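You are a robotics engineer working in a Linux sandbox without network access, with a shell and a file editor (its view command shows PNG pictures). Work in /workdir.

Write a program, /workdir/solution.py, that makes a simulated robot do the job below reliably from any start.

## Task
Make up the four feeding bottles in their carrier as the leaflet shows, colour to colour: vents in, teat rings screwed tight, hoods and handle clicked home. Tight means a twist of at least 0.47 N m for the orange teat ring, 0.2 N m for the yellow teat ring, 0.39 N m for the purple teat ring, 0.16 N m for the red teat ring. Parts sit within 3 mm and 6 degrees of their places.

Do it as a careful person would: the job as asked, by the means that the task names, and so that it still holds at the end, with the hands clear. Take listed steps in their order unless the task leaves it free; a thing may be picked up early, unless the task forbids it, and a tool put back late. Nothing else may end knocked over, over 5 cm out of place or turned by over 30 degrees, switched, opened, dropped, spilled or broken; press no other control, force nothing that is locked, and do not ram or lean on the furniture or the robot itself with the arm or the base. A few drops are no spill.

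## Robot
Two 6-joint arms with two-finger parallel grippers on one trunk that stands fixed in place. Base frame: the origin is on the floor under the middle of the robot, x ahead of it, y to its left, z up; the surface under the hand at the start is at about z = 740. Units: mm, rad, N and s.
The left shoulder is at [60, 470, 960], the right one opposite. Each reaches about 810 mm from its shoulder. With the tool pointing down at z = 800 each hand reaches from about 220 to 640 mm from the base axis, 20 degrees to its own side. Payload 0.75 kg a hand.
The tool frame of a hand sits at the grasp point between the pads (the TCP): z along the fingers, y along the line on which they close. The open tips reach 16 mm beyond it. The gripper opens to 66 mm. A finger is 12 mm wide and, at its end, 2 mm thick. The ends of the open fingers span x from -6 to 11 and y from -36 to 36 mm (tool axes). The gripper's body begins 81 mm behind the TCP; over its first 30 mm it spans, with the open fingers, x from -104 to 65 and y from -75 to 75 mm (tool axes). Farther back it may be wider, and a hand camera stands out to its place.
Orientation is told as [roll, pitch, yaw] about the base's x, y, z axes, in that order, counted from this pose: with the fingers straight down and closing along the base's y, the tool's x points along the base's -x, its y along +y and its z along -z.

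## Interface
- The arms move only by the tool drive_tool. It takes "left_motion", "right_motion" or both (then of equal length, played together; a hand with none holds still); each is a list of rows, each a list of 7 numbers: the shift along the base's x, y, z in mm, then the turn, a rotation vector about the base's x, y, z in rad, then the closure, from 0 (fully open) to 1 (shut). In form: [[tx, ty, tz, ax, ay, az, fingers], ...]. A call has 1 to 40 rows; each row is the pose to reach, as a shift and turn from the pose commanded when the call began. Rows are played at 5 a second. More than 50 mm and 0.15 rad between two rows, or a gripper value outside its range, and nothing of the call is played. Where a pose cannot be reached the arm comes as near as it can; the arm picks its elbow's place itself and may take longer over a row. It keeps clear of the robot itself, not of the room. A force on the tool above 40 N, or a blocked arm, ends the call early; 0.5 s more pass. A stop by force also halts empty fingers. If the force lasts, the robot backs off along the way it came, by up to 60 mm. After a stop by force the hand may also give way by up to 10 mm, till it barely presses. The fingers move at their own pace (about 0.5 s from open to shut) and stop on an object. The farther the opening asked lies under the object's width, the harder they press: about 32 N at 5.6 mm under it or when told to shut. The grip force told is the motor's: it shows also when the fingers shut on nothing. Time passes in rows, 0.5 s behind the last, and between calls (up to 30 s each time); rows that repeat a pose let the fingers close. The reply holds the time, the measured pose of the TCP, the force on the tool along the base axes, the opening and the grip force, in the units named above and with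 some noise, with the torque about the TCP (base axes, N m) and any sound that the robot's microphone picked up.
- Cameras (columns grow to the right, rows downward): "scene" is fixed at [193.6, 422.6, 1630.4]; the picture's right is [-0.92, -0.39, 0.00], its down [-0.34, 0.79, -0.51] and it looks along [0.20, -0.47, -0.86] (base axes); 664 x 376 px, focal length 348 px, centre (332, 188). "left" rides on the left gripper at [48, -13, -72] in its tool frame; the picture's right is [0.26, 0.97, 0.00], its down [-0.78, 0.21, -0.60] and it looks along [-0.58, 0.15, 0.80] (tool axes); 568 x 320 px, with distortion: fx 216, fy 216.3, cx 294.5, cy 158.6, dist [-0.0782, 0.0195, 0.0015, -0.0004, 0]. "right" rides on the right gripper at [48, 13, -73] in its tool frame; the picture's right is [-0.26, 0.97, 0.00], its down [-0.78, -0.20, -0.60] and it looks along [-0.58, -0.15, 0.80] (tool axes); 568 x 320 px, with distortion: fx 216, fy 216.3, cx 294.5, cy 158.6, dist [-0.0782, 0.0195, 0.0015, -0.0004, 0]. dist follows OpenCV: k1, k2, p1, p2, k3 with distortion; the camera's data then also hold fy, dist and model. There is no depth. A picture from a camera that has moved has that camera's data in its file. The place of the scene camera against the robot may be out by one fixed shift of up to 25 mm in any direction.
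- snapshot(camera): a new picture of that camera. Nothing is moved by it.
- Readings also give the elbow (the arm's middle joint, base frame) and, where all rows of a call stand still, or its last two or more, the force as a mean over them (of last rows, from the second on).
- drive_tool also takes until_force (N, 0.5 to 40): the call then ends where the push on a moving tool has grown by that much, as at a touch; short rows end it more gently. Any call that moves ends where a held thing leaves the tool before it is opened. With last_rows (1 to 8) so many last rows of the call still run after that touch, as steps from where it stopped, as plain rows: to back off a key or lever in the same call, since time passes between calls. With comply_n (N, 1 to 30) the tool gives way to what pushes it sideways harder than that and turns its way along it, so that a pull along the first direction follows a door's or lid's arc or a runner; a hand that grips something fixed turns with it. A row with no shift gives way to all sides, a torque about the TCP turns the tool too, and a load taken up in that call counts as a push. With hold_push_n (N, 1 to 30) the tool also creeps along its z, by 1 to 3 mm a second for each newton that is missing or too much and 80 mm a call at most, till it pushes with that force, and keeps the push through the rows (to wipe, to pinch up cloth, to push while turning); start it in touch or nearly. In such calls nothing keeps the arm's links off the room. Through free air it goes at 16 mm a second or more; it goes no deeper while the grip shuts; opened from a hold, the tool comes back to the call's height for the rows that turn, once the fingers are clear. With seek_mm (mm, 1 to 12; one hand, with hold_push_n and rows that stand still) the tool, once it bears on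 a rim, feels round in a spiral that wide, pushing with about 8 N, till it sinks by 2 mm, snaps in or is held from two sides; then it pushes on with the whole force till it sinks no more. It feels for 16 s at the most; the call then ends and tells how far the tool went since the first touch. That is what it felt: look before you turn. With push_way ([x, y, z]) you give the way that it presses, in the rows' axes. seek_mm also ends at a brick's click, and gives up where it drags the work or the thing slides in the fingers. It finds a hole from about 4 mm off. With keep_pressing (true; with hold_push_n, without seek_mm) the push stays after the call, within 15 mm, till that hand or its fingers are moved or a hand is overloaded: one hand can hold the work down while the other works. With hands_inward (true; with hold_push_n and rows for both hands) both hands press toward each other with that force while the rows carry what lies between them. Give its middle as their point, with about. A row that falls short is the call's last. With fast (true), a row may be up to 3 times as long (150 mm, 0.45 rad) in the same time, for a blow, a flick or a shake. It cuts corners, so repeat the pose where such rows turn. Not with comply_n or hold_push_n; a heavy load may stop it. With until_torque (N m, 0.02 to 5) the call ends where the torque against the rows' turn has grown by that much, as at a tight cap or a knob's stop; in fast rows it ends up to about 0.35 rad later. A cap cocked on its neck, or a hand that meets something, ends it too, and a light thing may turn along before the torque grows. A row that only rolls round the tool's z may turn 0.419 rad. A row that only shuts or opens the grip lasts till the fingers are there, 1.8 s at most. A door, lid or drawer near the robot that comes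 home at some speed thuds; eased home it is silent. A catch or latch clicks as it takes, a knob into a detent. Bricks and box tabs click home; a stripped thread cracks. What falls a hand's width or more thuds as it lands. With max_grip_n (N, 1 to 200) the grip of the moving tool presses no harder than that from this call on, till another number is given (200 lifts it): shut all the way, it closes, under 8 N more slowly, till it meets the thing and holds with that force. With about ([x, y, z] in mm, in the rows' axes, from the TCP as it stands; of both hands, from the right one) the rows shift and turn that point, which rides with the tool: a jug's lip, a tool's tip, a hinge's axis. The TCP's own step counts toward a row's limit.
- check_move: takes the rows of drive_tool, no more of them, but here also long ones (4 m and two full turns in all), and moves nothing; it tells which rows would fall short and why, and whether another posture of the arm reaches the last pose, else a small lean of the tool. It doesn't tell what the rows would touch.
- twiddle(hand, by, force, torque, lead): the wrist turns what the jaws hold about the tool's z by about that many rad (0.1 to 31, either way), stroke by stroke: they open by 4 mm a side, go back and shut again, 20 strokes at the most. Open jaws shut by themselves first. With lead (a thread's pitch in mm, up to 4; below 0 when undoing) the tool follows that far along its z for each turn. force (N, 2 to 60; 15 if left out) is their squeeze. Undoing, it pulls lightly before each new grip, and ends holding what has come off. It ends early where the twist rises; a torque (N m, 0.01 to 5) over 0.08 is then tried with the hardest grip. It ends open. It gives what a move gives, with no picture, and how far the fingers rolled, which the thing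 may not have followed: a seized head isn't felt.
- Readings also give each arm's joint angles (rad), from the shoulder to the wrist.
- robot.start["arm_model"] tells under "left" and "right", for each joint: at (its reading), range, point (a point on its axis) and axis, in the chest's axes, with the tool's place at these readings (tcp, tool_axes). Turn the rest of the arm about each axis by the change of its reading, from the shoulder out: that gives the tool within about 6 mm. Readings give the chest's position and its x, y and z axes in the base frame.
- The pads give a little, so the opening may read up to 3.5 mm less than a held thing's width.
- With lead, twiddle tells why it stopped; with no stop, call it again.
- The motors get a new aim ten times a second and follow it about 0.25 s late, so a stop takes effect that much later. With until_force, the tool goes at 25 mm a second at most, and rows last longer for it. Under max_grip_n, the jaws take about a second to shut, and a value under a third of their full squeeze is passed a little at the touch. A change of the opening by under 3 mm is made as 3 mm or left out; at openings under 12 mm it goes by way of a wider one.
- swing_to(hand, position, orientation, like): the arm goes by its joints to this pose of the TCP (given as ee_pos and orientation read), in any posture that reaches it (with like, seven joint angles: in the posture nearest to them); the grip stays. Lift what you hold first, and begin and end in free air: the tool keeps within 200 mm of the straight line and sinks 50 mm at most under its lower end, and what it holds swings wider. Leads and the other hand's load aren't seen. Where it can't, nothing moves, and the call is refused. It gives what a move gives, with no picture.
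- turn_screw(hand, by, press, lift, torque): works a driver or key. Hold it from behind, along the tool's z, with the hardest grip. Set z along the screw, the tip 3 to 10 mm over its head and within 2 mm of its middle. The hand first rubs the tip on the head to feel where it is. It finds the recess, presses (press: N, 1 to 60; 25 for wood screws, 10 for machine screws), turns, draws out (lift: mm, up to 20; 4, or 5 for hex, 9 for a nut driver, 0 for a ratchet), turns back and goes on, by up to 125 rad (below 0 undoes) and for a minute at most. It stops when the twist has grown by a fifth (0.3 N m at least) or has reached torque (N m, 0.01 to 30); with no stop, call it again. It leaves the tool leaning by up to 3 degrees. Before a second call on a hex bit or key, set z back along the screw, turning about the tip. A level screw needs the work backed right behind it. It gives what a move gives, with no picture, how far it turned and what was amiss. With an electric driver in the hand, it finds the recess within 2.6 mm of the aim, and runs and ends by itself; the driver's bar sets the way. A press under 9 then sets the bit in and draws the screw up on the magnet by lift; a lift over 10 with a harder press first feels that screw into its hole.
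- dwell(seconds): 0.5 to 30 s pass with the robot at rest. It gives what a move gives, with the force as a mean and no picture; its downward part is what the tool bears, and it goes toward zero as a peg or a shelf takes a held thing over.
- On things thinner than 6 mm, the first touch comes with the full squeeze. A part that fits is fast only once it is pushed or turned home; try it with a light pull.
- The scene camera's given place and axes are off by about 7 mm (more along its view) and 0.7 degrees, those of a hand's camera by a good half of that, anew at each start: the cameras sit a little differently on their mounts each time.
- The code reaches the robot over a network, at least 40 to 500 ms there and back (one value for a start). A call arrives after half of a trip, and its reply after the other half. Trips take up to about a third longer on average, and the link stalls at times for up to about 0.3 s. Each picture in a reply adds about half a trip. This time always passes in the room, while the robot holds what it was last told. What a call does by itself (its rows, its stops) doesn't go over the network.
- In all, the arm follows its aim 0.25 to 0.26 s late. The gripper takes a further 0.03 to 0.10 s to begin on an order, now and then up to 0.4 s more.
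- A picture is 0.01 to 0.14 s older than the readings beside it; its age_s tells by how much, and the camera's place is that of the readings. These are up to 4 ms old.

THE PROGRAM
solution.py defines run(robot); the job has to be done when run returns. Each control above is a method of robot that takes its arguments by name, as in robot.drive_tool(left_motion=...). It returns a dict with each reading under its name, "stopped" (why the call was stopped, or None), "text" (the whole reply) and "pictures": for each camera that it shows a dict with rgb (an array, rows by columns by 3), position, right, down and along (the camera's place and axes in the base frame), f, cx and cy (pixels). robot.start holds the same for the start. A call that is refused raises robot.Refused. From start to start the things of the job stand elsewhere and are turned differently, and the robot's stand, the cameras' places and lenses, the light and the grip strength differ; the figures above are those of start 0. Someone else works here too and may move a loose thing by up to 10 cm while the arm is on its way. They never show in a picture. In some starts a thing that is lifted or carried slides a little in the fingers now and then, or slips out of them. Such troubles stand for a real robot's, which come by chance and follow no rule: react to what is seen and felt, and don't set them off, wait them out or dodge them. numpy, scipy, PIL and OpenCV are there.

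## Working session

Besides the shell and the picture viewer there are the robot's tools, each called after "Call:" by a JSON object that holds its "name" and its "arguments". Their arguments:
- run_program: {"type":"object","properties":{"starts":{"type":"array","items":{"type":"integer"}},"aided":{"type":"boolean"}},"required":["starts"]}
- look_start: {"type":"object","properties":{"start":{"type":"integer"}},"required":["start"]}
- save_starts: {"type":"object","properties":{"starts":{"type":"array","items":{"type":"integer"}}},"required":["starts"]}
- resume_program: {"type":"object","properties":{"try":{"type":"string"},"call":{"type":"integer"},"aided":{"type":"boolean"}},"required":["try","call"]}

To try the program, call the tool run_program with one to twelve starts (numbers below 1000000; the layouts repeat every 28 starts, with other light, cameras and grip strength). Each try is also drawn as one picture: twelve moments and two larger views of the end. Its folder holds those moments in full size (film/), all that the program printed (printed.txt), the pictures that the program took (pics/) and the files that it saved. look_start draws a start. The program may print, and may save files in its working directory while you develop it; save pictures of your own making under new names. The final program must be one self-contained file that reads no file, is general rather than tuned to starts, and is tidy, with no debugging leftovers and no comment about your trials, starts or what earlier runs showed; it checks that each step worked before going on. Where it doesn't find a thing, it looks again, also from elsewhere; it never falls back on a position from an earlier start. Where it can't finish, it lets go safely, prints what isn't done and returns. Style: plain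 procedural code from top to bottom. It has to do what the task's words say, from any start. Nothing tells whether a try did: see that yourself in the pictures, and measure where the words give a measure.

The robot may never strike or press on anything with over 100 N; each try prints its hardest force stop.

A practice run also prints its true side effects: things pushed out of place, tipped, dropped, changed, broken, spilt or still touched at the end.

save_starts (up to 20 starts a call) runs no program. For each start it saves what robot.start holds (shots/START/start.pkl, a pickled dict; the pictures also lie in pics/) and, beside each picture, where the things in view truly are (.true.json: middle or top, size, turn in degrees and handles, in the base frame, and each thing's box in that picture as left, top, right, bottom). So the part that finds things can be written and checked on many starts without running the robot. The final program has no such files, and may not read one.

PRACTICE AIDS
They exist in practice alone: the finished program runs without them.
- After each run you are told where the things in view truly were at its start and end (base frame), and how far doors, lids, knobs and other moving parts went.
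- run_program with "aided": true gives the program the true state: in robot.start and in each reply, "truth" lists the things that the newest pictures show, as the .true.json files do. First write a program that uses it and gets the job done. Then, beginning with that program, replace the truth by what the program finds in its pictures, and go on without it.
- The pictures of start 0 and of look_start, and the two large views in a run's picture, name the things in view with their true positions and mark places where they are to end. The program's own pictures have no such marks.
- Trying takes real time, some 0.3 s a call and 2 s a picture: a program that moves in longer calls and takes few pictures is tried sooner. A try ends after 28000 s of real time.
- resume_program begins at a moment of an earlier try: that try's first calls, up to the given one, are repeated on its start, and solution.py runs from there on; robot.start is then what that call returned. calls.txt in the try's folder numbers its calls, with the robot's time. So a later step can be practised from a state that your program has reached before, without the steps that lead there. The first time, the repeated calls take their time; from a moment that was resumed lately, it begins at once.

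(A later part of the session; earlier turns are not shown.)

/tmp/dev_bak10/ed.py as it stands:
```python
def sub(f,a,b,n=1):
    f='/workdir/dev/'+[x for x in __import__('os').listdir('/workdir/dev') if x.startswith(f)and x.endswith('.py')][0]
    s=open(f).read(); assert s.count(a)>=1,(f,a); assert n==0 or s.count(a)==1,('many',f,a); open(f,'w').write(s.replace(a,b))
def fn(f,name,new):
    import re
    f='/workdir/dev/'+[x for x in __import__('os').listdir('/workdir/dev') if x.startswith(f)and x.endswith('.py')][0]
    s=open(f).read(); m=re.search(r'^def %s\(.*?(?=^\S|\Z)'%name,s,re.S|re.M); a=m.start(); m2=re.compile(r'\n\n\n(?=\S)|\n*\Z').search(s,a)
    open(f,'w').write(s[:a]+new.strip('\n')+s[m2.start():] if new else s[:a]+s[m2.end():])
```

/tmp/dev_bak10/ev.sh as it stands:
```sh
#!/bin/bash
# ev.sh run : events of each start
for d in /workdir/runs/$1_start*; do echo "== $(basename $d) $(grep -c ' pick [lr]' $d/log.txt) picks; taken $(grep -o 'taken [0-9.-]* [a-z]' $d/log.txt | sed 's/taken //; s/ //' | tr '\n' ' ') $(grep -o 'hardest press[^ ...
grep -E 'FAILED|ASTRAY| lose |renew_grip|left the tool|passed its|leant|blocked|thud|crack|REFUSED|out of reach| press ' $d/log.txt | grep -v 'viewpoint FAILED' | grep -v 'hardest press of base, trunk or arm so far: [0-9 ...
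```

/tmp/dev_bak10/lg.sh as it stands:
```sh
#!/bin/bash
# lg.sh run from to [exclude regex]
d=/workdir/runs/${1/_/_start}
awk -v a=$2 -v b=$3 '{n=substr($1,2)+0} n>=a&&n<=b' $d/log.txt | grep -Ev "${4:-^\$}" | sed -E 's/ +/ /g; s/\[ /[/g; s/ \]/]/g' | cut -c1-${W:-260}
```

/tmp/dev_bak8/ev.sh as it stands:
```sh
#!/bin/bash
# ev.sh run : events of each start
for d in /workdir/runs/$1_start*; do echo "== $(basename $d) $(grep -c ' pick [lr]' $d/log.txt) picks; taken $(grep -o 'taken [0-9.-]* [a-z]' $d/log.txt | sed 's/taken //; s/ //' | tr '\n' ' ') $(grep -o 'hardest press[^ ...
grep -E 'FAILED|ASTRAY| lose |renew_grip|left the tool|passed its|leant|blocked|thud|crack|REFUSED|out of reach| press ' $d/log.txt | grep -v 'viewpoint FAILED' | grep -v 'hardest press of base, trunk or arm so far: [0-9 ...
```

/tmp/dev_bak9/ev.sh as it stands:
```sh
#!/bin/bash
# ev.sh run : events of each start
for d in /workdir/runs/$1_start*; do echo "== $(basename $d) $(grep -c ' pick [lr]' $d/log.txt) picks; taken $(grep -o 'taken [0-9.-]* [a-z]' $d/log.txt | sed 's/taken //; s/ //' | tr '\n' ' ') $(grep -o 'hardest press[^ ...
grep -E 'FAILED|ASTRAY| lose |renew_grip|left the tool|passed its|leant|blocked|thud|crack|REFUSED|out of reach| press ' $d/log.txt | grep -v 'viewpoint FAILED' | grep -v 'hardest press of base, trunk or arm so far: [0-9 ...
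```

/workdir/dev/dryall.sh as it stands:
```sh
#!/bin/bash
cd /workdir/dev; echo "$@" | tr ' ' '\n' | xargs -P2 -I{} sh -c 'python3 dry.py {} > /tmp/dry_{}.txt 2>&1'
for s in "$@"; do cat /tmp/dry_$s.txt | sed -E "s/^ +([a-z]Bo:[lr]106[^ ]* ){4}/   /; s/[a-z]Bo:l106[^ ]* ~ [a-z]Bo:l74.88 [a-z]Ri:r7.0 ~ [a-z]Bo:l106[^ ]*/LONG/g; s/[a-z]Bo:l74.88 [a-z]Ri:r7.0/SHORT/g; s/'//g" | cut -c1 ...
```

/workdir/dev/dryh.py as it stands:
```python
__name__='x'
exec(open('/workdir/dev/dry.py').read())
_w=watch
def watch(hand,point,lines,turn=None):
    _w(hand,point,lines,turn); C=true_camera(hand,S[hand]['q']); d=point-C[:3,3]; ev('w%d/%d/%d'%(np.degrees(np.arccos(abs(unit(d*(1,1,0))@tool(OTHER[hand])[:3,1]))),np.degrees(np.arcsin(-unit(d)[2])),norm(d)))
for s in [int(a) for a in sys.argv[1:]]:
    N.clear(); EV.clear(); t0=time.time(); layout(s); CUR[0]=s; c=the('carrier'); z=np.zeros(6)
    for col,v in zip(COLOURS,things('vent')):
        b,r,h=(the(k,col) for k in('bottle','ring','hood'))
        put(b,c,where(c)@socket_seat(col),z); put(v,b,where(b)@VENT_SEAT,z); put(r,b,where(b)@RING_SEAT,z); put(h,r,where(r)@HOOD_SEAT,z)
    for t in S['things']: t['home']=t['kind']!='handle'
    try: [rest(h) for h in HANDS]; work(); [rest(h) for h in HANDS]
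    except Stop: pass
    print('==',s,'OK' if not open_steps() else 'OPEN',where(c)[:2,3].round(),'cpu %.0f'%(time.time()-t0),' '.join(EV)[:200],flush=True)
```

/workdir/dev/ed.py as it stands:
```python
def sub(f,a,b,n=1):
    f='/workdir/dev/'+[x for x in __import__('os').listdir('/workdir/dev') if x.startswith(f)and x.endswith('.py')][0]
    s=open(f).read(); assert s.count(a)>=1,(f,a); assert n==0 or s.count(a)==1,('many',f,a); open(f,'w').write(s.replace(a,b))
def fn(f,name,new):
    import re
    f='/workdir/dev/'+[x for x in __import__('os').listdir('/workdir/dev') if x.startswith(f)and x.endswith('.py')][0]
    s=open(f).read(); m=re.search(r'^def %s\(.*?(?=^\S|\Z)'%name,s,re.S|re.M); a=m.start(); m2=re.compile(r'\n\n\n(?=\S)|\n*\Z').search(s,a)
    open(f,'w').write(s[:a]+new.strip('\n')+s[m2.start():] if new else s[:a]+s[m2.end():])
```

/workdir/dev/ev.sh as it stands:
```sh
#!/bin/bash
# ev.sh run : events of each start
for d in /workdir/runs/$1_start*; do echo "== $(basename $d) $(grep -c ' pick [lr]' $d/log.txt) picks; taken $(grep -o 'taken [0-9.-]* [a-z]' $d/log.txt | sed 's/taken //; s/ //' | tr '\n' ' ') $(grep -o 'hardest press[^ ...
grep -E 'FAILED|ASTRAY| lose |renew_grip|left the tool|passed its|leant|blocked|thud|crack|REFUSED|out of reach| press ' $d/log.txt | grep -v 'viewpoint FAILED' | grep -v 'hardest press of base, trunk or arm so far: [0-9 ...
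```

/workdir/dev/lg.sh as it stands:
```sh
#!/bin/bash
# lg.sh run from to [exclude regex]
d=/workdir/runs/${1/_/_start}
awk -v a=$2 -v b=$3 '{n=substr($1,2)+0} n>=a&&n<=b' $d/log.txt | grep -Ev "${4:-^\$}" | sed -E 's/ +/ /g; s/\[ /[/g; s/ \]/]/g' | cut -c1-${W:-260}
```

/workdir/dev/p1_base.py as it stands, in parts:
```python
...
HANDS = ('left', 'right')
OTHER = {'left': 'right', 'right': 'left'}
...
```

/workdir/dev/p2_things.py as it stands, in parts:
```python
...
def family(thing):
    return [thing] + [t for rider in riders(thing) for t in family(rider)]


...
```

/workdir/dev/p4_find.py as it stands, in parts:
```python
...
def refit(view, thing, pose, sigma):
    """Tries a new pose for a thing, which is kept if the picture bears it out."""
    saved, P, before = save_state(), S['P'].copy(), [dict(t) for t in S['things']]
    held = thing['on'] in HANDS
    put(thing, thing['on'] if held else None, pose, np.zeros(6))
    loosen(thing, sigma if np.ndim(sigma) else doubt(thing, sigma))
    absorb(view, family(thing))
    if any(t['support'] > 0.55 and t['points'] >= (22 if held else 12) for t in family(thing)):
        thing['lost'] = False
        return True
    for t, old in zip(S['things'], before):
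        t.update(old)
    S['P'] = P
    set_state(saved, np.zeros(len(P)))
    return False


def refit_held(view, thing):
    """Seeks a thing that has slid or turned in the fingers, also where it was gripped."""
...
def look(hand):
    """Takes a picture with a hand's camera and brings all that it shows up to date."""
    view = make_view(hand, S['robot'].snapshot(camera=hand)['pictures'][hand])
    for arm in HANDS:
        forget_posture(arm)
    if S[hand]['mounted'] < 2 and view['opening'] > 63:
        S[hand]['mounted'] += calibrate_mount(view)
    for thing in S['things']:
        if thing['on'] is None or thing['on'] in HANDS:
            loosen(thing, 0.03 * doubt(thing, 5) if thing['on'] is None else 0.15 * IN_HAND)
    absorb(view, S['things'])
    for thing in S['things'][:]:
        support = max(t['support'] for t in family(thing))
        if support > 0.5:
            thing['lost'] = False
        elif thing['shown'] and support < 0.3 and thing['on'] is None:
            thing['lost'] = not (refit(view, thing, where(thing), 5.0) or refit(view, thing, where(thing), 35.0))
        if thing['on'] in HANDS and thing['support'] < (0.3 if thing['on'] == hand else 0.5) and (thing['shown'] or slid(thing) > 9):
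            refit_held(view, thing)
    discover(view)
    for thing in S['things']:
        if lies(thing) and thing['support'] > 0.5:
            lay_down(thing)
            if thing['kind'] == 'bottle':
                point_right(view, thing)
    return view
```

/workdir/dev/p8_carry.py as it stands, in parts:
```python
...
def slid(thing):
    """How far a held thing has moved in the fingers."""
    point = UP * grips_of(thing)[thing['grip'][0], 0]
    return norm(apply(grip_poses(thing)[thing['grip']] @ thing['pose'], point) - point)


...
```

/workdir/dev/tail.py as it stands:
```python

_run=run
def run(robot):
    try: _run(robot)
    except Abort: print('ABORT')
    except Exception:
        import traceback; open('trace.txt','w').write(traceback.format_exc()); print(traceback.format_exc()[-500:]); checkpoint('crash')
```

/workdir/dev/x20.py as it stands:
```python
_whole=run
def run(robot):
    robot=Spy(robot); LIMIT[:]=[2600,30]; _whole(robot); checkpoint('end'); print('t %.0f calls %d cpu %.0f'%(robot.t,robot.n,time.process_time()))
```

```bash
cd /workdir/dev; cat > e1.py <<'E'
from ed import *
sub('p4',"""    if any(t['support'] > 0.55 and t['points'] >= (22 if held else 12) for t in family(thing)):""",
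"""    share = 0.7 if thing['on'] == OTHER[view['hand']] else 0.55
    if any(t['support'] > share and t['points'] >= (22 if held else 12) for t in family(thing)):""")
sub('p4',"""        if thing['on'] in HANDS and thing['support'] < (0.3 if thing['on'] == hand else 0.5) and (thing['shown'] or slid(thing) > 9):
            refit_held(view, thing)
""","""        doubted = thing['support'] < 0.3 if thing['on'] == hand else thing['on'] == OTHER[hand] and support < 0.5
        if doubted and (thing['shown'] or slid(thing) > 9):
            refit_held(view, thing)
""")
E
python3 e1.py; sed -n '/^def look/,/^    return view/p' p4_find.py; W=150 ./lg.sh 038_73 205 240; W=150 ./lg.sh 038_90 455 480
```

```text
def look(hand):
    """Takes a picture with a hand's camera and brings all that it shows up to date."""
    view = make_view(hand, S['robot'].snapshot(camera=hand)['pictures'][hand])
    for arm in HANDS:
        forget_posture(arm)
    if S[hand]['mounted'] < 2 and view['opening'] > 63:
        S[hand]['mounted'] += calibrate_mount(view)
    for thing in S['things']:
        if thing['on'] is None or thing['on'] in HANDS:
            loosen(thing, 0.03 * doubt(thing, 5) if thing['on'] is None else 0.15 * IN_HAND)
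    absorb(view, S['things'])
    for thing in S['things'][:]:
        support = max(t['support'] for t in family(thing))
        if support > 0.5:
            thing['lost'] = False
        elif thing['shown'] and support < 0.3 and thing['on'] is None:
            thing['lost'] = not (refit(view, thing, where(thing), 5.0) or refit(view, thing, where(thing), 35.0))
        doubted = thing['support'] < 0.3 if thing['on'] == hand else thing['on'] == OTHER[hand] and support < 0.5
        if doubted and (thing['shown'] or slid(thing) > 9):
            refit_held(view, thing)
    discover(view)
    for thing in S['things']:
        if lies(thing) and thing['support'] > 0.5:
            lay_down(thing)
            if thing['kind'] == 'bottle':
                point_right(view, thing)
    return view
[205 260] look r 0.2s ok11 
[205 260] seen at [0.2 0.5 0.4] [0.1 -0.2]
[205 260] put_down left
[205 260] put_down right
[205 260] fit_vent red bottle
[205 260] search fn [484.6 284. 744.]
[205 260] grip h73 tilt 40 flip 1
[205 260] pick left vent 8 41
[207 267] look l 0.3s ok4 
[210 271] settle [3.3 1.6 2.2] -> [-2.3 0.6 -2.5 -0.3 0.9 0.] 2
[211 271] look l 0.2s ok4 
[214 275] settle [0.4 -0.8 0.9] -> [-1.7 0.8 -0.7 0.2 0.3 0.4] 2
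[215 276] shut l 32.6 33.1
[217 279] look l 0.4s ok4 V7(-3,3,-87|-3) V*9(0,-2,-2|-3)
[217 279] place left red bottle [0. 0. 41.5] False
[220 285] look l 0.4s ok13 V*9(3,0,0|0)
[221 285] look r 0.2s ok8 V*9(2,1,0|-1)
[225 291] lower 61 [1. 1.5 -1.2] [1.1 -1.6 1.8] True
[226 293] lower 9 [-0.3 -0.5 3.5] [1.4 -0.1 1.6] True
[227 294] settle [0.3 0.5 -3.5] -> [1. 0.2 1.9 -0.2 0.4 0.3] 1
[229 297] confirm vent [0. 0. 41.5] left
[230 297] look l 0.3s ok11 
[231 297] look r 0.2s ok8 
[231 297] seen at [0. 0.4 0.9] [0. -0.]
[231 297] put_down left
[231 297] put_down right
[231 297] fit_vent yellow bottle
[231 297] search fn [484.6 284. 744.]
[231 297] grip h73 tilt 20 flip 0
[231 297] pick left vent 3 58
[233 305] look l 0.3s ok14 V!0(-171,104,-44|0)
[234 306] pick FAILED
[234 306] search fn [425.2 187.5 743.9]
[234 306] put_down left
[234 306] put_down right
[236 308] look l 0.3s ok14 V!0(-171,104,-44|0)
[238 312] look l 0.3s ok9 V!0(-171,103,-44|0)
[240 316] look l 0.3s ok8 V!0(-171,104,-44|0)
[456 768] twist 0.29 q5 0.84 left -0.21 [-0.7 -0.1 117.9] 47.5
[457 770] twist 0.36 q5 0.91 left -0.25 [-0.6 -0.1 117.8] 47.5
[458 771] twist 0.37 q5 0.93 left -0.26 [-0.6 -0.1 117.8] 47.5
[459 773] twist 0.37 q5 0.96 left -0.26 [-0.6 -0.1 117.8] 47.5
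[459 773] taken 0.26 red ring
[459 773] leave_to_right red bottle red ring [0. 0. 16.]
[462 776] look l 0.2s ok2 rB*5(-2,1,0|0)
[464 779] look l 0.2s ok3 yR0(33,-19,0|0) C0(27,-27,0|0) pB0(24,-42,-4|-13) rB*7(-2,1,0|0) yB0(33,-19,0|0) oB0(18,-20,0|0)
[464 779] put_down left
[464 779] seat_bottle red bottle
[464 779] place right carrier [45. -45. 6.] False
[464 779] rest left
[466 785] !! swing
[470 792] look r 0.5s ok7 yR1(19,2,0|0) C2(11,-9,0|0) pB0(1,-18,0|0) rB*8(0,0,1|0) yB0(19,2,0|0) V0(19,3,0|0) V0(1,-19,0|0)
[471 792] look l 0.4s ok14 rB*9(0,0,2|0)
[471 792] aim_at FAILED right fn 37.00 carrier False
[471 792] place FAILED
[471 792] place right carrier [45. -45. 6.] False
[473 798] look r 0.6s ok10 pB8(-1,2,0|0) rB*8(-1,1,2|1)
[474 798] look l 0.6s ok13 rB*9(-1,1,1|1)
[477 804] settle [-0.1 -0.4 -3.7] -> [-0.7 1.4 -1.1 0.4 0.2 0.6] 3
[478 805] lower 21 [0.4 -1.2 -2.] [0.9 0.2 1.5] True
[479 807] lower -0 [-0.5 -0.5 1.5] [3.4 3.9 10.5] True
[480 808] settle [0.5 0.5 -1.5] -> [0.3 0.2 -1.5 -0. 0.1 -0.1] 1
```

```bash
cd /workdir/dev; ./mk.sh dev/dbg.py dev/x20.py dev/tail.py; grep -n "gain\|balanced" dry.py dryh.py | head; W=200 ./dryall.sh 2 5; rm -rf /tmp/dev_bak11; cp -r /workdir/dev /tmp/dev_bak11
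```

```text
== 2 OK {pick: 25, call: 400, t: 1085, look: 199, swing: 16} cpu 95
   Ve:l73/0 Ve:l73/80 Ve:l73/70 Ve:l73/80 LONG SHORT LONG pBo:l74/88<6> pRi:r7/0 oHo:r14/50<6> pHo:l14/30f yHo:r14/30f rHo:r14/20f Ha:r187/50f
== 5 OK {pick: 26, call: 397, t: 1039, look: 198, swing: 12} cpu 99
   Ve:l73/40f Ve:l73/30 Ve:l73/30f Ve:l73/80f LONG SHORT LONG SHORT oHo:r14/0 ~ oHo:l14/30 pHo:r14/50 yHo:r14/50 rHo:r14/30f Ha:r187/90
```

Call:
{"name": "run_program", "arguments": {"starts": [58,68,89,118,105,152,120,104,128,158,137,127], "aided": true}}

```text
start 58: the program ran to its end; ended at 1419 s after 914 calls; force stops 0; side effects: none; picture: runs/043_start58/film.png
truly, at the start (base frame, mm): bottle carrier middle [344.0, 133.0, 758.0], turned -98.0 degrees; orange banded bottle middle [418.0, 356.0, 800.0], turned -91.0 degrees; vent tube middle [294.0, 482.0, 755.0], turned 158.0 degrees; yellow banded bottle middle [420.0, 488.0, 800.0], turned -91.0 degrees; vent tube middle [353.0, 503.0, 759.0], turned 17.0 degrees; purple banded bottle middle [417.0, 290.0, 800.0], turned -91.0 degrees; vent tube middle [336.0, 360.0, 755.0], turned -31.0 degrees; red banded bottle middle [419.0, 422.0, 800.0], turned -91.0 degrees; vent tube middle [312.0, 291.0, 781.0], turned 89.0 degrees; orange teat ring middle [299.0, -101.0, 772.0], turned 86.0 degrees; orange hood middle [373.0, -239.0, 768.0], turned 86.0 degrees; yellow teat ring middle [289.0, -233.0, 772.0], turned 86.0 degrees; yellow hood middle [378.0, -173.0, 768.0], turned 86.0 degrees; purple teat ring middle [304.0, -35.0, 772.0], turned 86.0 degrees; purple hood middle [383.0, -107.0, 768.0], turned 86.0 degrees; red teat ring middle [294.0, -167.0, 772.0], turned 86.0 degrees
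truly, at the end (base frame, mm): bottle carrier middle [343.0, 135.0, 758.0], turned -99.0 degrees; orange banded bottle middle [395.0, 174.0, 802.0], turned -140.0 degrees; vent tube middle [306.0, 186.0, 825.0], turned 19.0 degrees; yellow banded bottle middle [381.0, 84.0, 802.0], turned -133.0 degrees; vent tube middle [396.0, 173.0, 825.0], turned -9.0 degrees; purple banded bottle middle [305.0, 186.0, 802.0], turned -116.0 degrees; vent tube middle [291.0, 96.0, 825.0], turned 41.0 degrees; red banded bottle middle [291.0, 97.0, 802.0], turned -138.0 degrees; vent tube middle [381.0, 84.0, 825.0], turned 87.0 degrees; orange teat ring middle [395.0, 174.0, 874.0], turned 25.0 degrees; orange hood middle [395.0, 174.0, 884.0], turned 116.0 degrees; yellow teat ring middle [381.0, 84.0, 874.0], turned 78.0 degrees; yellow hood middle [381.0, 84.0, 883.0], turned 177.0 degrees; purple teat ring middle [305.0, 186.0, 874.0], turned 55.0 degrees; purple hood middle [305.0, 186.0, 884.0], turned 67.0 degrees; red teat ring middle [291.0, 97.0, 874.0], turned 65.0 degrees
t 1419 calls 914 cpu 153

start 68: the program ran to its end; ended at 1281 s after 892 calls; force stops 0; side effects: none; picture: runs/043_start68/film.png
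truly, at the start (base frame, mm): bottle carrier middle [492.0, -46.0, 758.0], turned 1.0 degrees; orange banded bottle middle [495.0, 220.0, 800.0], turned -77.0 degrees; vent tube middle [371.0, 341.0, 755.0], turned 87.0 degrees; yellow banded bottle middle [464.0, 349.0, 800.0], turned -77.0 degrees; vent tube middle [322.0, 301.0, 757.0], turned -90.0 degrees; purple banded bottle middle [510.0, 156.0, 800.0], turned -77.0 degrees; vent tube middle [393.0, 196.0, 781.0], turned 103.0 degrees; red banded bottle middle [480.0, 285.0, 800.0], turned -77.0 degrees; vent tube middle [408.0, 132.0, 781.0], turned 103.0 degrees; orange teat ring middle [390.0, -277.0, 772.0], turned 95.0 degrees; orange hood middle [485.0, -401.0, 768.0], turned 95.0 degrees; yellow teat ring middle [401.0, -408.0, 772.0], turned 95.0 degrees; yellow hood middle [479.0, -335.0, 768.0], turned 95.0 degrees; purple teat ring middle [384.0, -211.0, 772.0], turned 95.0 degrees; purple hood middle [473.0, -269.0, 768.0], turned 95.0 degrees; red teat ring middle [395.0, -342.0, 772.0], turned 95.0 degrees
truly, at the end (base frame, mm): bottle carrier middle [489.0, -48.0, 758.0], turned 0.0 degrees; orange banded bottle middle [446.0, -1.0, 802.0], turned -100.0 degrees; vent tube middle [445.0, 0.0, 825.0], turned 14.0 degrees; yellow banded bottle middle [535.0, -4.0, 802.0], turned -26.0 degrees; vent tube middle [535.0, -3.0, 825.0], turned 27.0 degrees; purple banded bottle middle [445.0, -93.0, 802.0], turned -37.0 degrees; vent tube middle [535.0, -92.0, 825.0], turned 142.0 degrees; red banded bottle middle [535.0, -92.0, 802.0], turned -37.0 degrees; vent tube middle [446.0, -93.0, 825.0], turned 149.0 degrees; orange teat ring middle [446.0, -1.0, 874.0], turned 144.0 degrees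; orange hood middle [446.0, -1.0, 884.0], turned 35.0 degrees; yellow teat ring middle [535.0, -4.0, 874.0], turned 40.0 degrees; yellow hood middle [535.0, -4.0, 883.0], turned 78.0 degrees; purple teat ring middle [445.0, -93.0, 874.0], turned 75.0 degrees; purple hood middle [445.0, -93.0, 883.0], turned 119.0 degrees; red teat ring middle [535.0, -92.0, 874.0], turned 80.0 degrees
t 1281 calls 892 cpu 146

start 89: the program ran to its end; ended at 1585 s after 962 calls; force stops 0; side effects: none; picture: runs/043_start89/film.png
truly, at the start (base frame, mm): bottle carrier middle [528.0, 63.0, 758.0], turned -89.0 degrees; orange banded bottle middle [527.0, 308.0, 800.0], turned -92.0 degrees; vent tube middle [382.0, 414.0, 757.0], turned -86.0 degrees; yellow banded bottle middle [538.0, 452.0, 800.0], turned -77.0 degrees; vent tube middle [425.0, 377.0, 781.0], turned 88.0 degrees; purple banded bottle middle [525.0, 242.0, 800.0], turned -92.0 degrees; vent tube middle [422.0, 311.0, 781.0], turned 88.0 degrees; red banded bottle middle [530.0, 374.0, 800.0], turned -92.0 degrees; vent tube middle [420.0, 246.0, 781.0], turned 88.0 degrees; orange teat ring middle [440.0, -200.0, 772.0], turned 79.0 degrees; orange hood middle [498.0, -346.0, 768.0], turned 79.0 degrees; yellow teat ring middle [415.0, -330.0, 772.0], turned 79.0 degrees; yellow hood middle [510.0, -281.0, 768.0], turned 79.0 degrees; purple teat ring middle [452.0, -135.0, 772.0], turned 79.0 degrees; purple hood middle [522.0, -216.0, 768.0], turned 79.0 degrees; red teat ring middle [427.0, -265.0, 772.0], turned 79.0 degrees
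truly, at the end (base frame, mm): bottle carrier middle [529.0, 65.0, 758.0], turned -88.0 degrees; orange banded bottle middle [574.0, 111.0, 802.0], turned -108.0 degrees; vent tube middle [482.0, 108.0, 825.0], turned 53.0 degrees; yellow banded bottle middle [576.0, 23.0, 802.0], turned -174.0 degrees; vent tube middle [576.0, 22.0, 825.0], turned -83.0 degrees; purple banded bottle middle [482.0, 108.0, 802.0], turned -108.0 degrees; vent tube middle [486.0, 20.0, 825.0], turned 116.0 degrees; red banded bottle middle [487.0, 20.0, 802.0], turned -129.0 degrees; vent tube middle [573.0, 111.0, 825.0], turned -50.0 degrees; orange teat ring middle [574.0, 111.0, 874.0], turned 67.0 degrees; orange hood middle [574.0, 111.0, 883.0], turned 119.0 degrees; yellow teat ring middle [576.0, 23.0, 874.0], turned 108.0 degrees; yellow hood middle [576.0, 23.0, 883.0], turned 140.0 degrees; purple teat ring middle [482.0, 108.0, 874.0], turned 93.0 degrees; purple hood middle [482.0, 108.0, 883.0], turned 174.0 degrees; red teat ring middle [487.0, 20.0, 874.0], turned 92.0 degrees
t 1585 calls 962 cpu 165

start 118: the program ran to its end; ended at 1368 s after 871 calls; force stops 0; side effects: none; picture: runs/043_start118/film.png
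truly, at the start (base frame, mm): bottle carrier middle [472.0, 4.0, 758.0], turned -81.0 degrees; orange banded bottle middle [527.0, 253.0, 800.0], turned -94.0 degrees; vent tube middle [393.0, 397.0, 756.0], turned -72.0 degrees; yellow banded bottle middle [537.0, 384.0, 800.0], turned -94.0 degrees; vent tube middle [383.0, 322.0, 757.0], turned -68.0 degrees; purple banded bottle middle [522.0, 187.0, 800.0], turned -94.0 degrees; vent tube middle [465.0, 325.0, 755.0], turned -33.0 degrees; red banded bottle middle [532.0, 319.0, 800.0], turned -94.0 degrees; vent tube middle [417.0, 195.0, 781.0], turned 86.0 degrees; orange teat ring middle [444.0, -232.0, 772.0], turned 73.0 degrees; orange hood middle [485.0, -383.0, 768.0], turned 73.0 degrees; yellow teat ring middle [405.0, -358.0, 772.0], turned 73.0 degrees; yellow hood middle [505.0, -320.0, 768.0], turned 73.0 degrees; purple teat ring middle [464.0, -169.0, 772.0], turned 73.0 degrees; purple hood middle [525.0, -257.0, 768.0], turned 73.0 degrees; red teat ring middle [425.0, -295.0, 772.0], turned 73.0 degrees
truly, at the end (base frame, mm): bottle carrier middle [453.0, 26.0, 758.0], turned -89.0 degrees; orange banded bottle middle [498.0, 72.0, 802.0], turned -125.0 degrees; vent tube middle [498.0, 71.0, 825.0], turned 18.0 degrees; yellow banded bottle middle [498.0, -19.0, 802.0], turned -157.0 degrees; vent tube middle [410.0, -20.0, 825.0], turned -138.0 degrees; purple banded bottle middle [408.0, 71.0, 802.0], turned -126.0 degrees; vent tube middle [408.0, 72.0, 825.0], turned -11.0 degrees; red banded bottle middle [410.0, -20.0, 802.0], turned 6.0 degrees; vent tube middle [498.0, -18.0, 825.0], turned -142.0 degrees; orange teat ring middle [498.0, 72.0, 874.0], turned 22.0 degrees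; orange hood middle [498.0, 72.0, 883.0], turned 125.0 degrees; yellow teat ring middle [498.0, -19.0, 874.0], turned 114.0 degrees; yellow hood middle [498.0, -19.0, 883.0], turned 154.0 degrees; purple teat ring middle [408.0, 71.0, 874.0], turned 39.0 degrees; purple hood middle [408.0, 71.0, 884.0], turned -160.0 degrees; red teat ring middle [410.0, -20.0, 874.0], turned -159.0 degrees
t 1368 calls 871 cpu 128

start 105: the program ran to its end; ended at 1638 s after 1050 calls; force stops 0; side effects: none; picture: runs/043_start105/film.png
truly, at the start (base frame, mm): bottle carrier middle [366.0, 47.0, 758.0], turned 95.0 degrees; orange banded bottle middle [408.0, 307.0, 800.0], turned -96.0 degrees; vent tube middle [316.0, 449.0, 781.0], turned 84.0 degrees; yellow banded bottle middle [421.0, 439.0, 800.0], turned -96.0 degrees; vent tube middle [294.0, 408.0, 755.0], turned -69.0 degrees; purple banded bottle middle [401.0, 242.0, 800.0], turned -96.0 degrees; vent tube middle [352.0, 349.0, 755.0], turned -168.0 degrees; red banded bottle middle [414.0, 373.0, 800.0], turned -96.0 degrees; vent tube middle [297.0, 252.0, 781.0], turned 84.0 degrees; orange teat ring middle [322.0, -180.0, 772.0], turned 78.0 degrees; orange hood middle [377.0, -326.0, 768.0], turned 78.0 degrees; yellow teat ring middle [295.0, -309.0, 772.0], turned 78.0 degrees; yellow hood middle [390.0, -262.0, 768.0], turned 78.0 degrees; purple teat ring middle [335.0, -115.0, 772.0], turned 78.0 degrees; purple hood middle [404.0, -197.0, 768.0], turned 78.0 degrees; red teat ring middle [308.0, -244.0, 772.0], turned 78.0 degrees
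truly, at the end (base frame, mm): bottle carrier middle [366.0, 47.0, 758.0], turned 95.0 degrees; orange banded bottle middle [325.0, 0.0, 802.0], turned 104.0 degrees; vent tube middle [325.0, 0.0, 825.0], turned -97.0 degrees; yellow banded bottle middle [319.0, 89.0, 802.0], turned -145.0 degrees; vent tube middle [408.0, 98.0, 825.0], turned -136.0 degrees; purple banded bottle middle [414.0, 5.0, 802.0], turned -116.0 degrees; vent tube middle [318.0, 90.0, 825.0], turned -31.0 degrees; red banded bottle middle [407.0, 97.0, 802.0], turned -109.0 degrees; vent tube middle [415.0, 6.0, 825.0], turned 87.0 degrees; orange teat ring middle [325.0, 0.0, 874.0], turned 83.0 degrees; orange hood middle [325.0, 0.0, 884.0], turned 114.0 degrees; yellow teat ring middle [319.0, 89.0, 874.0], turned 27.0 degrees; yellow hood middle [319.0, 89.0, 883.0], turned 68.0 degrees; purple teat ring middle [414.0, 5.0, 874.0], turned -172.0 degrees; purple hood middle [414.0, 5.0, 883.0], turned -147.0 degrees; red teat ring middle [407.0, 97.0, 874.0], turned 66.0 degrees
Not done: the red hood is not clicked home
t 1638 calls 1050 cpu 211

start 152: the program ran to its end; ended at 1404 s after 886 calls; force stops 0; side effects: none; picture: runs/043_start152/film.png
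truly, at the start (base frame, mm): bottle carrier middle [492.0, -46.0, 758.0], turned 1.0 degrees; orange banded bottle middle [495.0, 220.0, 800.0], turned -77.0 degrees; vent tube middle [371.0, 341.0, 755.0], turned 87.0 degrees; yellow banded bottle middle [464.0, 349.0, 800.0], turned -77.0 degrees; vent tube middle [322.0, 301.0, 757.0], turned -90.0 degrees; purple banded bottle middle [510.0, 156.0, 800.0], turned -77.0 degrees; vent tube middle [393.0, 196.0, 781.0], turned 103.0 degrees; red banded bottle middle [480.0, 285.0, 800.0], turned -77.0 degrees; vent tube middle [408.0, 132.0, 781.0], turned 103.0 degrees; orange teat ring middle [390.0, -277.0, 772.0], turned 95.0 degrees; orange hood middle [485.0, -401.0, 768.0], turned 95.0 degrees; yellow teat ring middle [401.0, -408.0, 772.0], turned 95.0 degrees; yellow hood middle [479.0, -335.0, 768.0], turned 95.0 degrees; purple teat ring middle [384.0, -211.0, 772.0], turned 95.0 degrees; purple hood middle [473.0, -269.0, 768.0], turned 95.0 degrees; red teat ring middle [395.0, -342.0, 772.0], turned 95.0 degrees
truly, at the end (base frame, mm): bottle carrier middle [491.0, -46.0, 758.0], turned 1.0 degrees; orange banded bottle middle [446.0, 0.0, 802.0], turned -110.0 degrees; vent tube middle [446.0, -1.0, 825.0], turned -23.0 degrees; yellow banded bottle middle [536.0, 1.0, 802.0], turned -37.0 degrees; vent tube middle [536.0, 2.0, 825.0], turned 14.0 degrees; purple banded bottle middle [446.0, -92.0, 802.0], turned -40.0 degrees; vent tube middle [538.0, -90.0, 825.0], turned 139.0 degrees; red banded bottle middle [538.0, -90.0, 802.0], turned -38.0 degrees; vent tube middle [446.0, -93.0, 825.0], turned 93.0 degrees; orange teat ring middle [446.0, 0.0, 874.0], turned 120.0 degrees; orange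 hood middle [446.0, 0.0, 884.0], turned 43.0 degrees; yellow teat ring middle [536.0, 1.0, 874.0], turned 36.0 degrees; yellow hood middle [536.0, 1.0, 883.0], turned 80.0 degrees; purple teat ring middle [446.0, -92.0, 874.0], turned 72.0 degrees; purple hood middle [446.0, -92.0, 884.0], turned 132.0 degrees; red teat ring middle [538.0, -90.0, 874.0], turned 44.0 degrees
t 1404 calls 886 cpu 130

start 120: the program ran to its end; ended at 1454 s after 870 calls; force stops 0; side effects: none; picture: runs/043_start120/film.png
truly, at the start (base frame, mm): bottle carrier middle [436.0, 48.0, 758.0], turned -96.0 degrees; orange banded bottle middle [474.0, 308.0, 800.0], turned -79.0 degrees; vent tube middle [397.0, 368.0, 755.0], turned 45.0 degrees; yellow banded bottle middle [450.0, 438.0, 800.0], turned -79.0 degrees; vent tube middle [317.0, 330.0, 757.0], turned -53.0 degrees; purple banded bottle middle [486.0, 243.0, 800.0], turned -79.0 degrees; vent tube middle [392.0, 303.0, 755.0], turned -8.0 degrees; red banded bottle middle [462.0, 373.0, 800.0], turned -79.0 degrees; vent tube middle [383.0, 224.0, 781.0], turned 101.0 degrees; orange teat ring middle [379.0, -203.0, 772.0], turned 83.0 degrees; orange hood middle [446.0, -344.0, 768.0], turned 83.0 degrees; yellow teat ring middle [362.0, -334.0, 772.0], turned 83.0 degrees; yellow hood middle [454.0, -279.0, 768.0], turned 83.0 degrees; purple teat ring middle [387.0, -137.0, 772.0], turned 83.0 degrees; purple hood middle [462.0, -213.0, 768.0], turned 83.0 degrees; red teat ring middle [370.0, -268.0, 772.0], turned 83.0 degrees
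truly, at the end (base frame, mm): bottle carrier middle [437.0, 50.0, 758.0], turned -96.0 degrees; orange banded bottle middle [487.0, 90.0, 802.0], turned -103.0 degrees; vent tube middle [389.0, 11.0, 825.0], turned 45.0 degrees; yellow banded bottle middle [478.0, -1.0, 802.0], turned -77.0 degrees; vent tube middle [399.0, 101.0, 825.0], turned 48.0 degrees; purple banded bottle middle [399.0, 100.0, 802.0], turned -95.0 degrees; vent tube middle [487.0, 89.0, 825.0], turned 9.0 degrees; red banded bottle middle [388.0, 11.0, 802.0], turned -119.0 degrees; vent tube middle [477.0, -1.0, 825.0], turned 138.0 degrees; orange teat ring middle [487.0, 90.0, 874.0], turned 45.0 degrees; orange hood middle [487.0, 90.0, 883.0], turned 119.0 degrees; yellow teat ring middle [478.0, -1.0, 874.0], turned 43.0 degrees; yellow hood middle [478.0, -1.0, 883.0], turned 163.0 degrees; purple teat ring middle [399.0, 100.0, 874.0], turned 81.0 degrees; purple hood middle [399.0, 100.0, 884.0], turned -154.0 degrees; red teat ring middle [388.0, 11.0, 874.0], turned 66.0 degrees
t 1454 calls 870 cpu 148

start 104: the program ran to its end; ended at 1544 s after 933 calls; force stops 0; side effects: none; picture: runs/043_start104/film.png
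truly, at the start (base frame, mm): bottle carrier middle [476.0, -19.0, 758.0], turned -99.0 degrees; orange banded bottle middle [478.0, 246.0, 800.0], turned -98.0 degrees; vent tube middle [394.0, 367.0, 755.0], turned 80.0 degrees; yellow banded bottle middle [497.0, 377.0, 800.0], turned -98.0 degrees; vent tube middle [325.0, 333.0, 756.0], turned 82.0 degrees; purple banded bottle middle [468.0, 181.0, 800.0], turned -98.0 degrees; vent tube middle [352.0, 391.0, 756.0], turned -62.0 degrees; red banded bottle middle [488.0, 311.0, 800.0], turned -98.0 degrees; vent tube middle [364.0, 196.0, 781.0], turned 82.0 degrees; orange teat ring middle [389.0, -245.0, 772.0], turned 87.0 degrees; orange hood middle [466.0, -381.0, 768.0], turned 87.0 degrees; yellow teat ring middle [382.0, -377.0, 772.0], turned 87.0 degrees; yellow hood middle [469.0, -315.0, 768.0], turned 87.0 degrees; purple teat ring middle [392.0, -179.0, 772.0], turned 87.0 degrees; purple hood middle [473.0, -250.0, 768.0], turned 87.0 degrees; red teat ring middle [386.0, -311.0, 772.0], turned 87.0 degrees
truly, at the end (base frame, mm): bottle carrier middle [476.0, -18.0, 758.0], turned -99.0 degrees; orange banded bottle middle [529.0, 20.0, 802.0], turned -92.0 degrees; vent tube middle [513.0, -68.0, 825.0], turned 53.0 degrees; yellow banded bottle middle [513.0, -68.0, 802.0], turned -6.0 degrees; vent tube middle [529.0, 20.0, 825.0], turned 16.0 degrees; purple banded bottle middle [440.0, 35.0, 802.0], turned -116.0 degrees; vent tube middle [440.0, 35.0, 825.0], turned 79.0 degrees; red banded bottle middle [425.0, -53.0, 802.0], turned -48.0 degrees; vent tube middle [424.0, -54.0, 825.0], turned 119.0 degrees; orange teat ring middle [529.0, 20.0, 874.0], turned 59.0 degrees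; orange hood middle [529.0, 20.0, 884.0], turned 4.0 degrees; yellow teat ring middle [513.0, -68.0, 874.0], turned 18.0 degrees; yellow hood middle [513.0, -68.0, 883.0], turned 49.0 degrees; purple teat ring middle [440.0, 35.0, 874.0], turned 62.0 degrees; purple hood middle [440.0, 35.0, 883.0], turned -168.0 degrees; red teat ring middle [425.0, -53.0, 874.0], turned 132.0 degrees
t 1544 calls 933 cpu 147

start 128: the program ran to its end; ended at 1684 s after 953 calls; force stops 0; side effects: none; picture: runs/043_start128/film.png
truly, at the start (base frame, mm): bottle carrier middle [440.0, -38.0, 758.0], turned 107.0 degrees; orange banded bottle middle [441.0, 203.0, 800.0], turned -96.0 degrees; vent tube middle [387.0, 326.0, 755.0], turned -174.0 degrees; yellow banded bottle middle [454.0, 334.0, 800.0], turned -96.0 degrees; vent tube middle [369.0, 397.0, 757.0], turned -140.0 degrees; purple banded bottle middle [434.0, 137.0, 800.0], turned -96.0 degrees; vent tube middle [336.0, 250.0, 755.0], turned -148.0 degrees; red banded bottle middle [448.0, 269.0, 800.0], turned -96.0 degrees; vent tube middle [330.0, 148.0, 781.0], turned 84.0 degrees; orange teat ring middle [349.0, -309.0, 772.0], turned 102.0 degrees; orange hood middle [458.0, -421.0, 768.0], turned 102.0 degrees; yellow teat ring middle [376.0, -438.0, 772.0], turned 102.0 degrees; yellow hood middle [445.0, -356.0, 768.0], turned 102.0 degrees; purple teat ring middle [335.0, -244.0, 772.0], turned 102.0 degrees; purple hood middle [431.0, -292.0, 768.0], turned 102.0 degrees; red teat ring middle [362.0, -374.0, 772.0], turned 102.0 degrees
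truly, at the end (base frame, mm): bottle carrier middle [422.0, -17.0, 758.0], turned 97.0 degrees; orange banded bottle middle [385.0, -67.0, 802.0], turned -74.0 degrees; vent tube middle [371.0, 24.0, 825.0], turned 77.0 degrees; yellow banded bottle middle [371.0, 23.0, 802.0], turned -134.0 degrees; vent tube middle [463.0, 34.0, 825.0], turned 54.0 degrees; purple banded bottle middle [473.0, -55.0, 802.0], turned -146.0 degrees; vent tube middle [385.0, -67.0, 825.0], turned 100.0 degrees; red banded bottle middle [463.0, 33.0, 802.0], turned -136.0 degrees; vent tube middle [472.0, -55.0, 825.0], turned 78.0 degrees; orange teat ring middle [385.0, -67.0, 874.0], turned 125.0 degrees; orange hood middle [385.0, -67.0, 884.0], turned 148.0 degrees; yellow teat ring middle [371.0, 23.0, 874.0], turned 122.0 degrees; yellow hood middle [371.0, 23.0, 883.0], turned 95.0 degrees; purple teat ring middle [473.0, -55.0, 874.0], turned 1.0 degrees; purple hood middle [473.0, -55.0, 884.0], turned -165.0 degrees; red teat ring middle [463.0, 33.0, 874.0], turned -49.0 degrees
t 1683 calls 953 cpu 167

start 158: the program ran to its end; ended at 1372 s after 938 calls; force stops 0; side effects: none; picture: runs/043_start158/film.png
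truly, at the start (base frame, mm): bottle carrier middle [503.0, -26.0, 758.0], turned 84.0 degrees; orange banded bottle middle [427.0, 207.0, 800.0], turned -95.0 degrees; vent tube middle [332.0, 347.0, 781.0], turned 85.0 degrees; yellow banded bottle middle [447.0, 351.0, 800.0], turned 87.0 degrees; vent tube middle [349.0, 282.0, 755.0], turned 147.0 degrees; purple banded bottle middle [421.0, 141.0, 800.0], turned -95.0 degrees; vent tube middle [287.0, 235.0, 759.0], turned 111.0 degrees; red banded bottle middle [432.0, 273.0, 800.0], turned -95.0 degrees; vent tube middle [317.0, 150.0, 781.0], turned 85.0 degrees; orange teat ring middle [332.0, -300.0, 772.0], turned 89.0 degrees; orange hood middle [415.0, -433.0, 768.0], turned 89.0 degrees; yellow teat ring middle [331.0, -432.0, 772.0], turned 89.0 degrees; yellow hood middle [416.0, -367.0, 768.0], turned 89.0 degrees; purple teat ring middle [333.0, -234.0, 772.0], turned 89.0 degrees; purple hood middle [416.0, -301.0, 768.0], turned 89.0 degrees; red teat ring middle [332.0, -366.0, 772.0], turned 89.0 degrees
truly, at the end (base frame, mm): bottle carrier middle [502.0, -25.0, 758.0], turned 84.0 degrees; orange banded bottle middle [454.0, -65.0, 802.0], turned -102.0 degrees; vent tube middle [543.0, -75.0, 825.0], turned -125.0 degrees; yellow banded bottle middle [462.0, 26.0, 802.0], turned 94.0 degrees; vent tube middle [455.0, -64.0, 825.0], turned 86.0 degrees; purple banded bottle middle [543.0, -74.0, 802.0], turned -109.0 degrees; vent tube middle [463.0, 25.0, 825.0], turned 95.0 degrees; red banded bottle middle [552.0, 16.0, 802.0], turned 121.0 degrees; vent tube middle [552.0, 17.0, 825.0], turned -176.0 degrees; orange teat ring middle [454.0, -65.0, 874.0], turned 133.0 degrees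; orange hood middle [454.0, -65.0, 884.0], turned 93.0 degrees; yellow teat ring middle [462.0, 26.0, 874.0], turned 70.0 degrees; yellow hood middle [462.0, 26.0, 883.0], turned 62.0 degrees; purple teat ring middle [543.0, -74.0, 874.0], turned 29.0 degrees; purple hood middle [543.0, -74.0, 883.0], turned -151.0 degrees; red teat ring middle [552.0, 16.0, 874.0], turned 33.0 degrees
t 1372 calls 938 cpu 197

start 137: the program ran to its end; ended at 1475 s after 854 calls; force stops 0; side effects: feed hood purple is still touched; picture: runs/043_start137/film.png
truly, at the start (base frame, mm): bottle carrier middle [428.0, -18.0, 758.0], turned -82.0 degrees; orange banded bottle middle [481.0, 211.0, 800.0], turned -97.0 degrees; vent tube middle [413.0, 363.0, 755.0], turned 44.0 degrees; yellow banded bottle middle [498.0, 342.0, 800.0], turned -97.0 degrees; vent tube middle [404.0, 318.0, 755.0], turned -90.0 degrees; purple banded bottle middle [473.0, 146.0, 800.0], turned -97.0 degrees; vent tube middle [337.0, 211.0, 755.0], turned 165.0 degrees; red banded bottle middle [489.0, 277.0, 800.0], turned -97.0 degrees; vent tube middle [368.0, 159.0, 781.0], turned 83.0 degrees; orange teat ring middle [345.0, -269.0, 772.0], turned 90.0 degrees; orange hood middle [428.0, -401.0, 768.0], turned 90.0 degrees; yellow teat ring middle [344.0, -401.0, 772.0], turned 90.0 degrees; yellow hood middle [428.0, -335.0, 768.0], turned 90.0 degrees; purple teat ring middle [345.0, -203.0, 772.0], turned 90.0 degrees; purple hood middle [429.0, -269.0, 768.0], turned 90.0 degrees; red teat ring middle [344.0, -335.0, 772.0], turned 90.0 degrees
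truly, at the end (base frame, mm): bottle carrier middle [410.0, 2.0, 758.0], turned -91.0 degrees; orange banded bottle middle [457.0, 46.0, 802.0], turned -138.0 degrees; vent tube middle [457.0, 45.0, 825.0], turned 17.0 degrees; yellow banded bottle middle [454.0, -45.0, 802.0], turned -68.0 degrees; vent tube middle [366.0, 50.0, 825.0], turned 49.0 degrees; purple banded bottle middle [366.0, 50.0, 802.0], turned -120.0 degrees; vent tube middle [365.0, -42.0, 825.0], turned 86.0 degrees; red banded bottle middle [366.0, -42.0, 802.0], turned -62.0 degrees; vent tube middle [454.0, -44.0, 825.0], turned -27.0 degrees; orange teat ring middle [457.0, 46.0, 874.0], turned 40.0 degrees; orange hood middle [457.0, 46.0, 884.0], turned 32.0 degrees; yellow teat ring middle [454.0, -45.0, 874.0], turned 62.0 degrees; yellow hood middle [428.0, -335.0, 768.0], turned 90.0 degrees; purple teat ring middle [366.0, 50.0, 874.0], turned 58.0 degrees; purple hood middle [349.0, -270.0, 790.0], turned 35.0 degrees; red teat ring middle [366.0, -42.0, 874.0], turned 84.0 degrees
ABORT

start 127: the program ran to its end; ended at 1190 s after 864 calls; force stops 0; side effects: none; picture: runs/043_start127/film.png
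truly, at the start (base frame, mm): bottle carrier middle [369.0, 29.0, 758.0], turned -4.0 degrees; orange banded bottle middle [492.0, 259.0, 800.0], turned -89.0 degrees; vent tube middle [365.0, 381.0, 755.0], turned -8.0 degrees; yellow banded bottle middle [489.0, 391.0, 800.0], turned -89.0 degrees; vent tube middle [351.0, 279.0, 756.0], turned -75.0 degrees; purple banded bottle middle [493.0, 193.0, 800.0], turned -89.0 degrees; vent tube middle [427.0, 236.0, 755.0], turned 170.0 degrees; red banded bottle middle [491.0, 325.0, 800.0], turned -89.0 degrees; vent tube middle [388.0, 190.0, 781.0], turned 91.0 degrees; orange teat ring middle [375.0, -204.0, 772.0], turned 89.0 degrees; orange hood middle [457.0, -338.0, 768.0], turned 89.0 degrees; yellow teat ring middle [373.0, -336.0, 772.0], turned 89.0 degrees; yellow hood middle [458.0, -272.0, 768.0], turned 89.0 degrees; purple teat ring middle [376.0, -138.0, 772.0], turned 89.0 degrees; purple hood middle [459.0, -206.0, 768.0], turned 89.0 degrees; red teat ring middle [374.0, -270.0, 772.0], turned 89.0 degrees
truly, at the end (base frame, mm): bottle carrier middle [355.0, 48.0, 758.0], turned -15.0 degrees; orange banded bottle middle [324.0, 102.0, 802.0], turned -139.0 degrees; vent tube middle [324.0, 103.0, 825.0], turned -26.0 degrees; yellow banded bottle middle [411.0, 79.0, 802.0], turned -144.0 degrees; vent tube middle [412.0, 80.0, 825.0], turned 39.0 degrees; purple banded bottle middle [302.0, 16.0, 802.0], turned -114.0 degrees; vent tube middle [302.0, 17.0, 825.0], turned 77.0 degrees; red banded bottle middle [387.0, -5.0, 802.0], turned 168.0 degrees; vent tube middle [387.0, -6.0, 825.0], turned 45.0 degrees; orange teat ring middle [324.0, 102.0, 874.0], turned 55.0 degrees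; orange hood middle [324.0, 102.0, 884.0], turned 179.0 degrees; yellow teat ring middle [411.0, 79.0, 874.0], turned 45.0 degrees; yellow hood middle [411.0, 79.0, 883.0], turned 53.0 degrees; purple teat ring middle [302.0, 16.0, 874.0], turned 131.0 degrees; purple hood middle [302.0, 16.0, 883.0], turned 149.0 degrees; red teat ring middle [387.0, -5.0, 874.0], turned -8.0 degrees
t 1190 calls 864 cpu 136
```

```bash
cd /workdir/dev; W=600 ./ev.sh 043
```

```text
== 043_start104 26 picks; taken 0.31y 0.64o 0.27r 0.55p  
454 ASTRAY orange bottle  ;455 start_thread !;455 ASTRAY orange bottle  ;

== 043_start105 29 picks; taken 0.58p 0.66o 0.26r 0.33y  
231 !! drive left hand out of reach, approached as far as the arm can:;232 !! drive left hand out of reach, approached as far as the arm can:;232 pick !;233 !! drive left hand out of reach, approached as far as the arm can:;233 travel ! left ;596 ASTRAY red ring  ;597 start_thread !;597 ASTRAY red ring  ;633 ASTRAY red ring  ;634 start_thread !;634 ASTRAY red ring  ;671 ASTRAY red ring  ;672 start_thread !;672 ASTRAY red ring  ;673 put_down !;675 !! drive right hand out of reach, approached as far as the arm can;676 !! drive right hand out of reach, approached as far as the arm can;676 travel 

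== 043_start118 24 picks; taken 0.35y 0.63y 0.29r 0.17o 0.76o 0.00p 0.52p  
496 aim_at ! right 37.00 carrier False;496 place !;

== 043_start120 25 picks; taken 0.30y 0.65o 0.27r 0.51p  

== 043_start127 24 picks; taken 0.27r 0.32y 0.55p 0.56o  

== 043_start128 26 picks; taken 0.50p 0.63o 0.26r 0.39r 0.30y  
517 renew_grip orange bottle orange ring ;528 renew_grip orange bottle orange ring ;556 aim_at ! right 37.00 carrier False;556 place !;

== 043_start137 24 picks; taken 0.33y 0.26r 0.57o 0.55p  
167 pick !;349 ASTRAY yellow bottle  ;350 start_thread !;350 ASTRAY yellow bottle  ;561 place !;819 !! drive the left upper arm leant on something, up to 4 N;822 !! drive the left upper arm leant on something, up to 6 N;823 !! drive the left upper arm leant on something, up to 6 N;824 !! drive the left upper arm leant on something, up to 6 N;827 !! drive the left upper arm leant on something, up to 6 N;830 !! drive the left upper arm leant on something, up to 5 N;833 !! drive the left upper arm leant on something, up to 6 N;834 !! drive the left upper arm leant on something, up to 6 N;835 !! d

== 043_start152 24 picks; taken 0.26r 0.54p 0.30y 0.55o  
814 press purple hood 48;

== 043_start158 29 picks; taken 0.56p 0.26r 0.57o 0.32y  
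247 !! drive left hand out of reach, approached as far as the arm can:;248 pick !;259 !! drive left hand out of reach, approached as far as the arm can:;260 pick !;326 pick !;

== 043_start58 25 picks; taken 0.30y 0.62o 0.26r 0.51p  
460 renew_grip orange bottle orange ring ;

== 043_start68 24 picks; taken 0.27r 0.54p 0.33y 0.62o  

== 043_start89 28 picks; taken 0.30y 0.67o 0.27r 0.57p  
```

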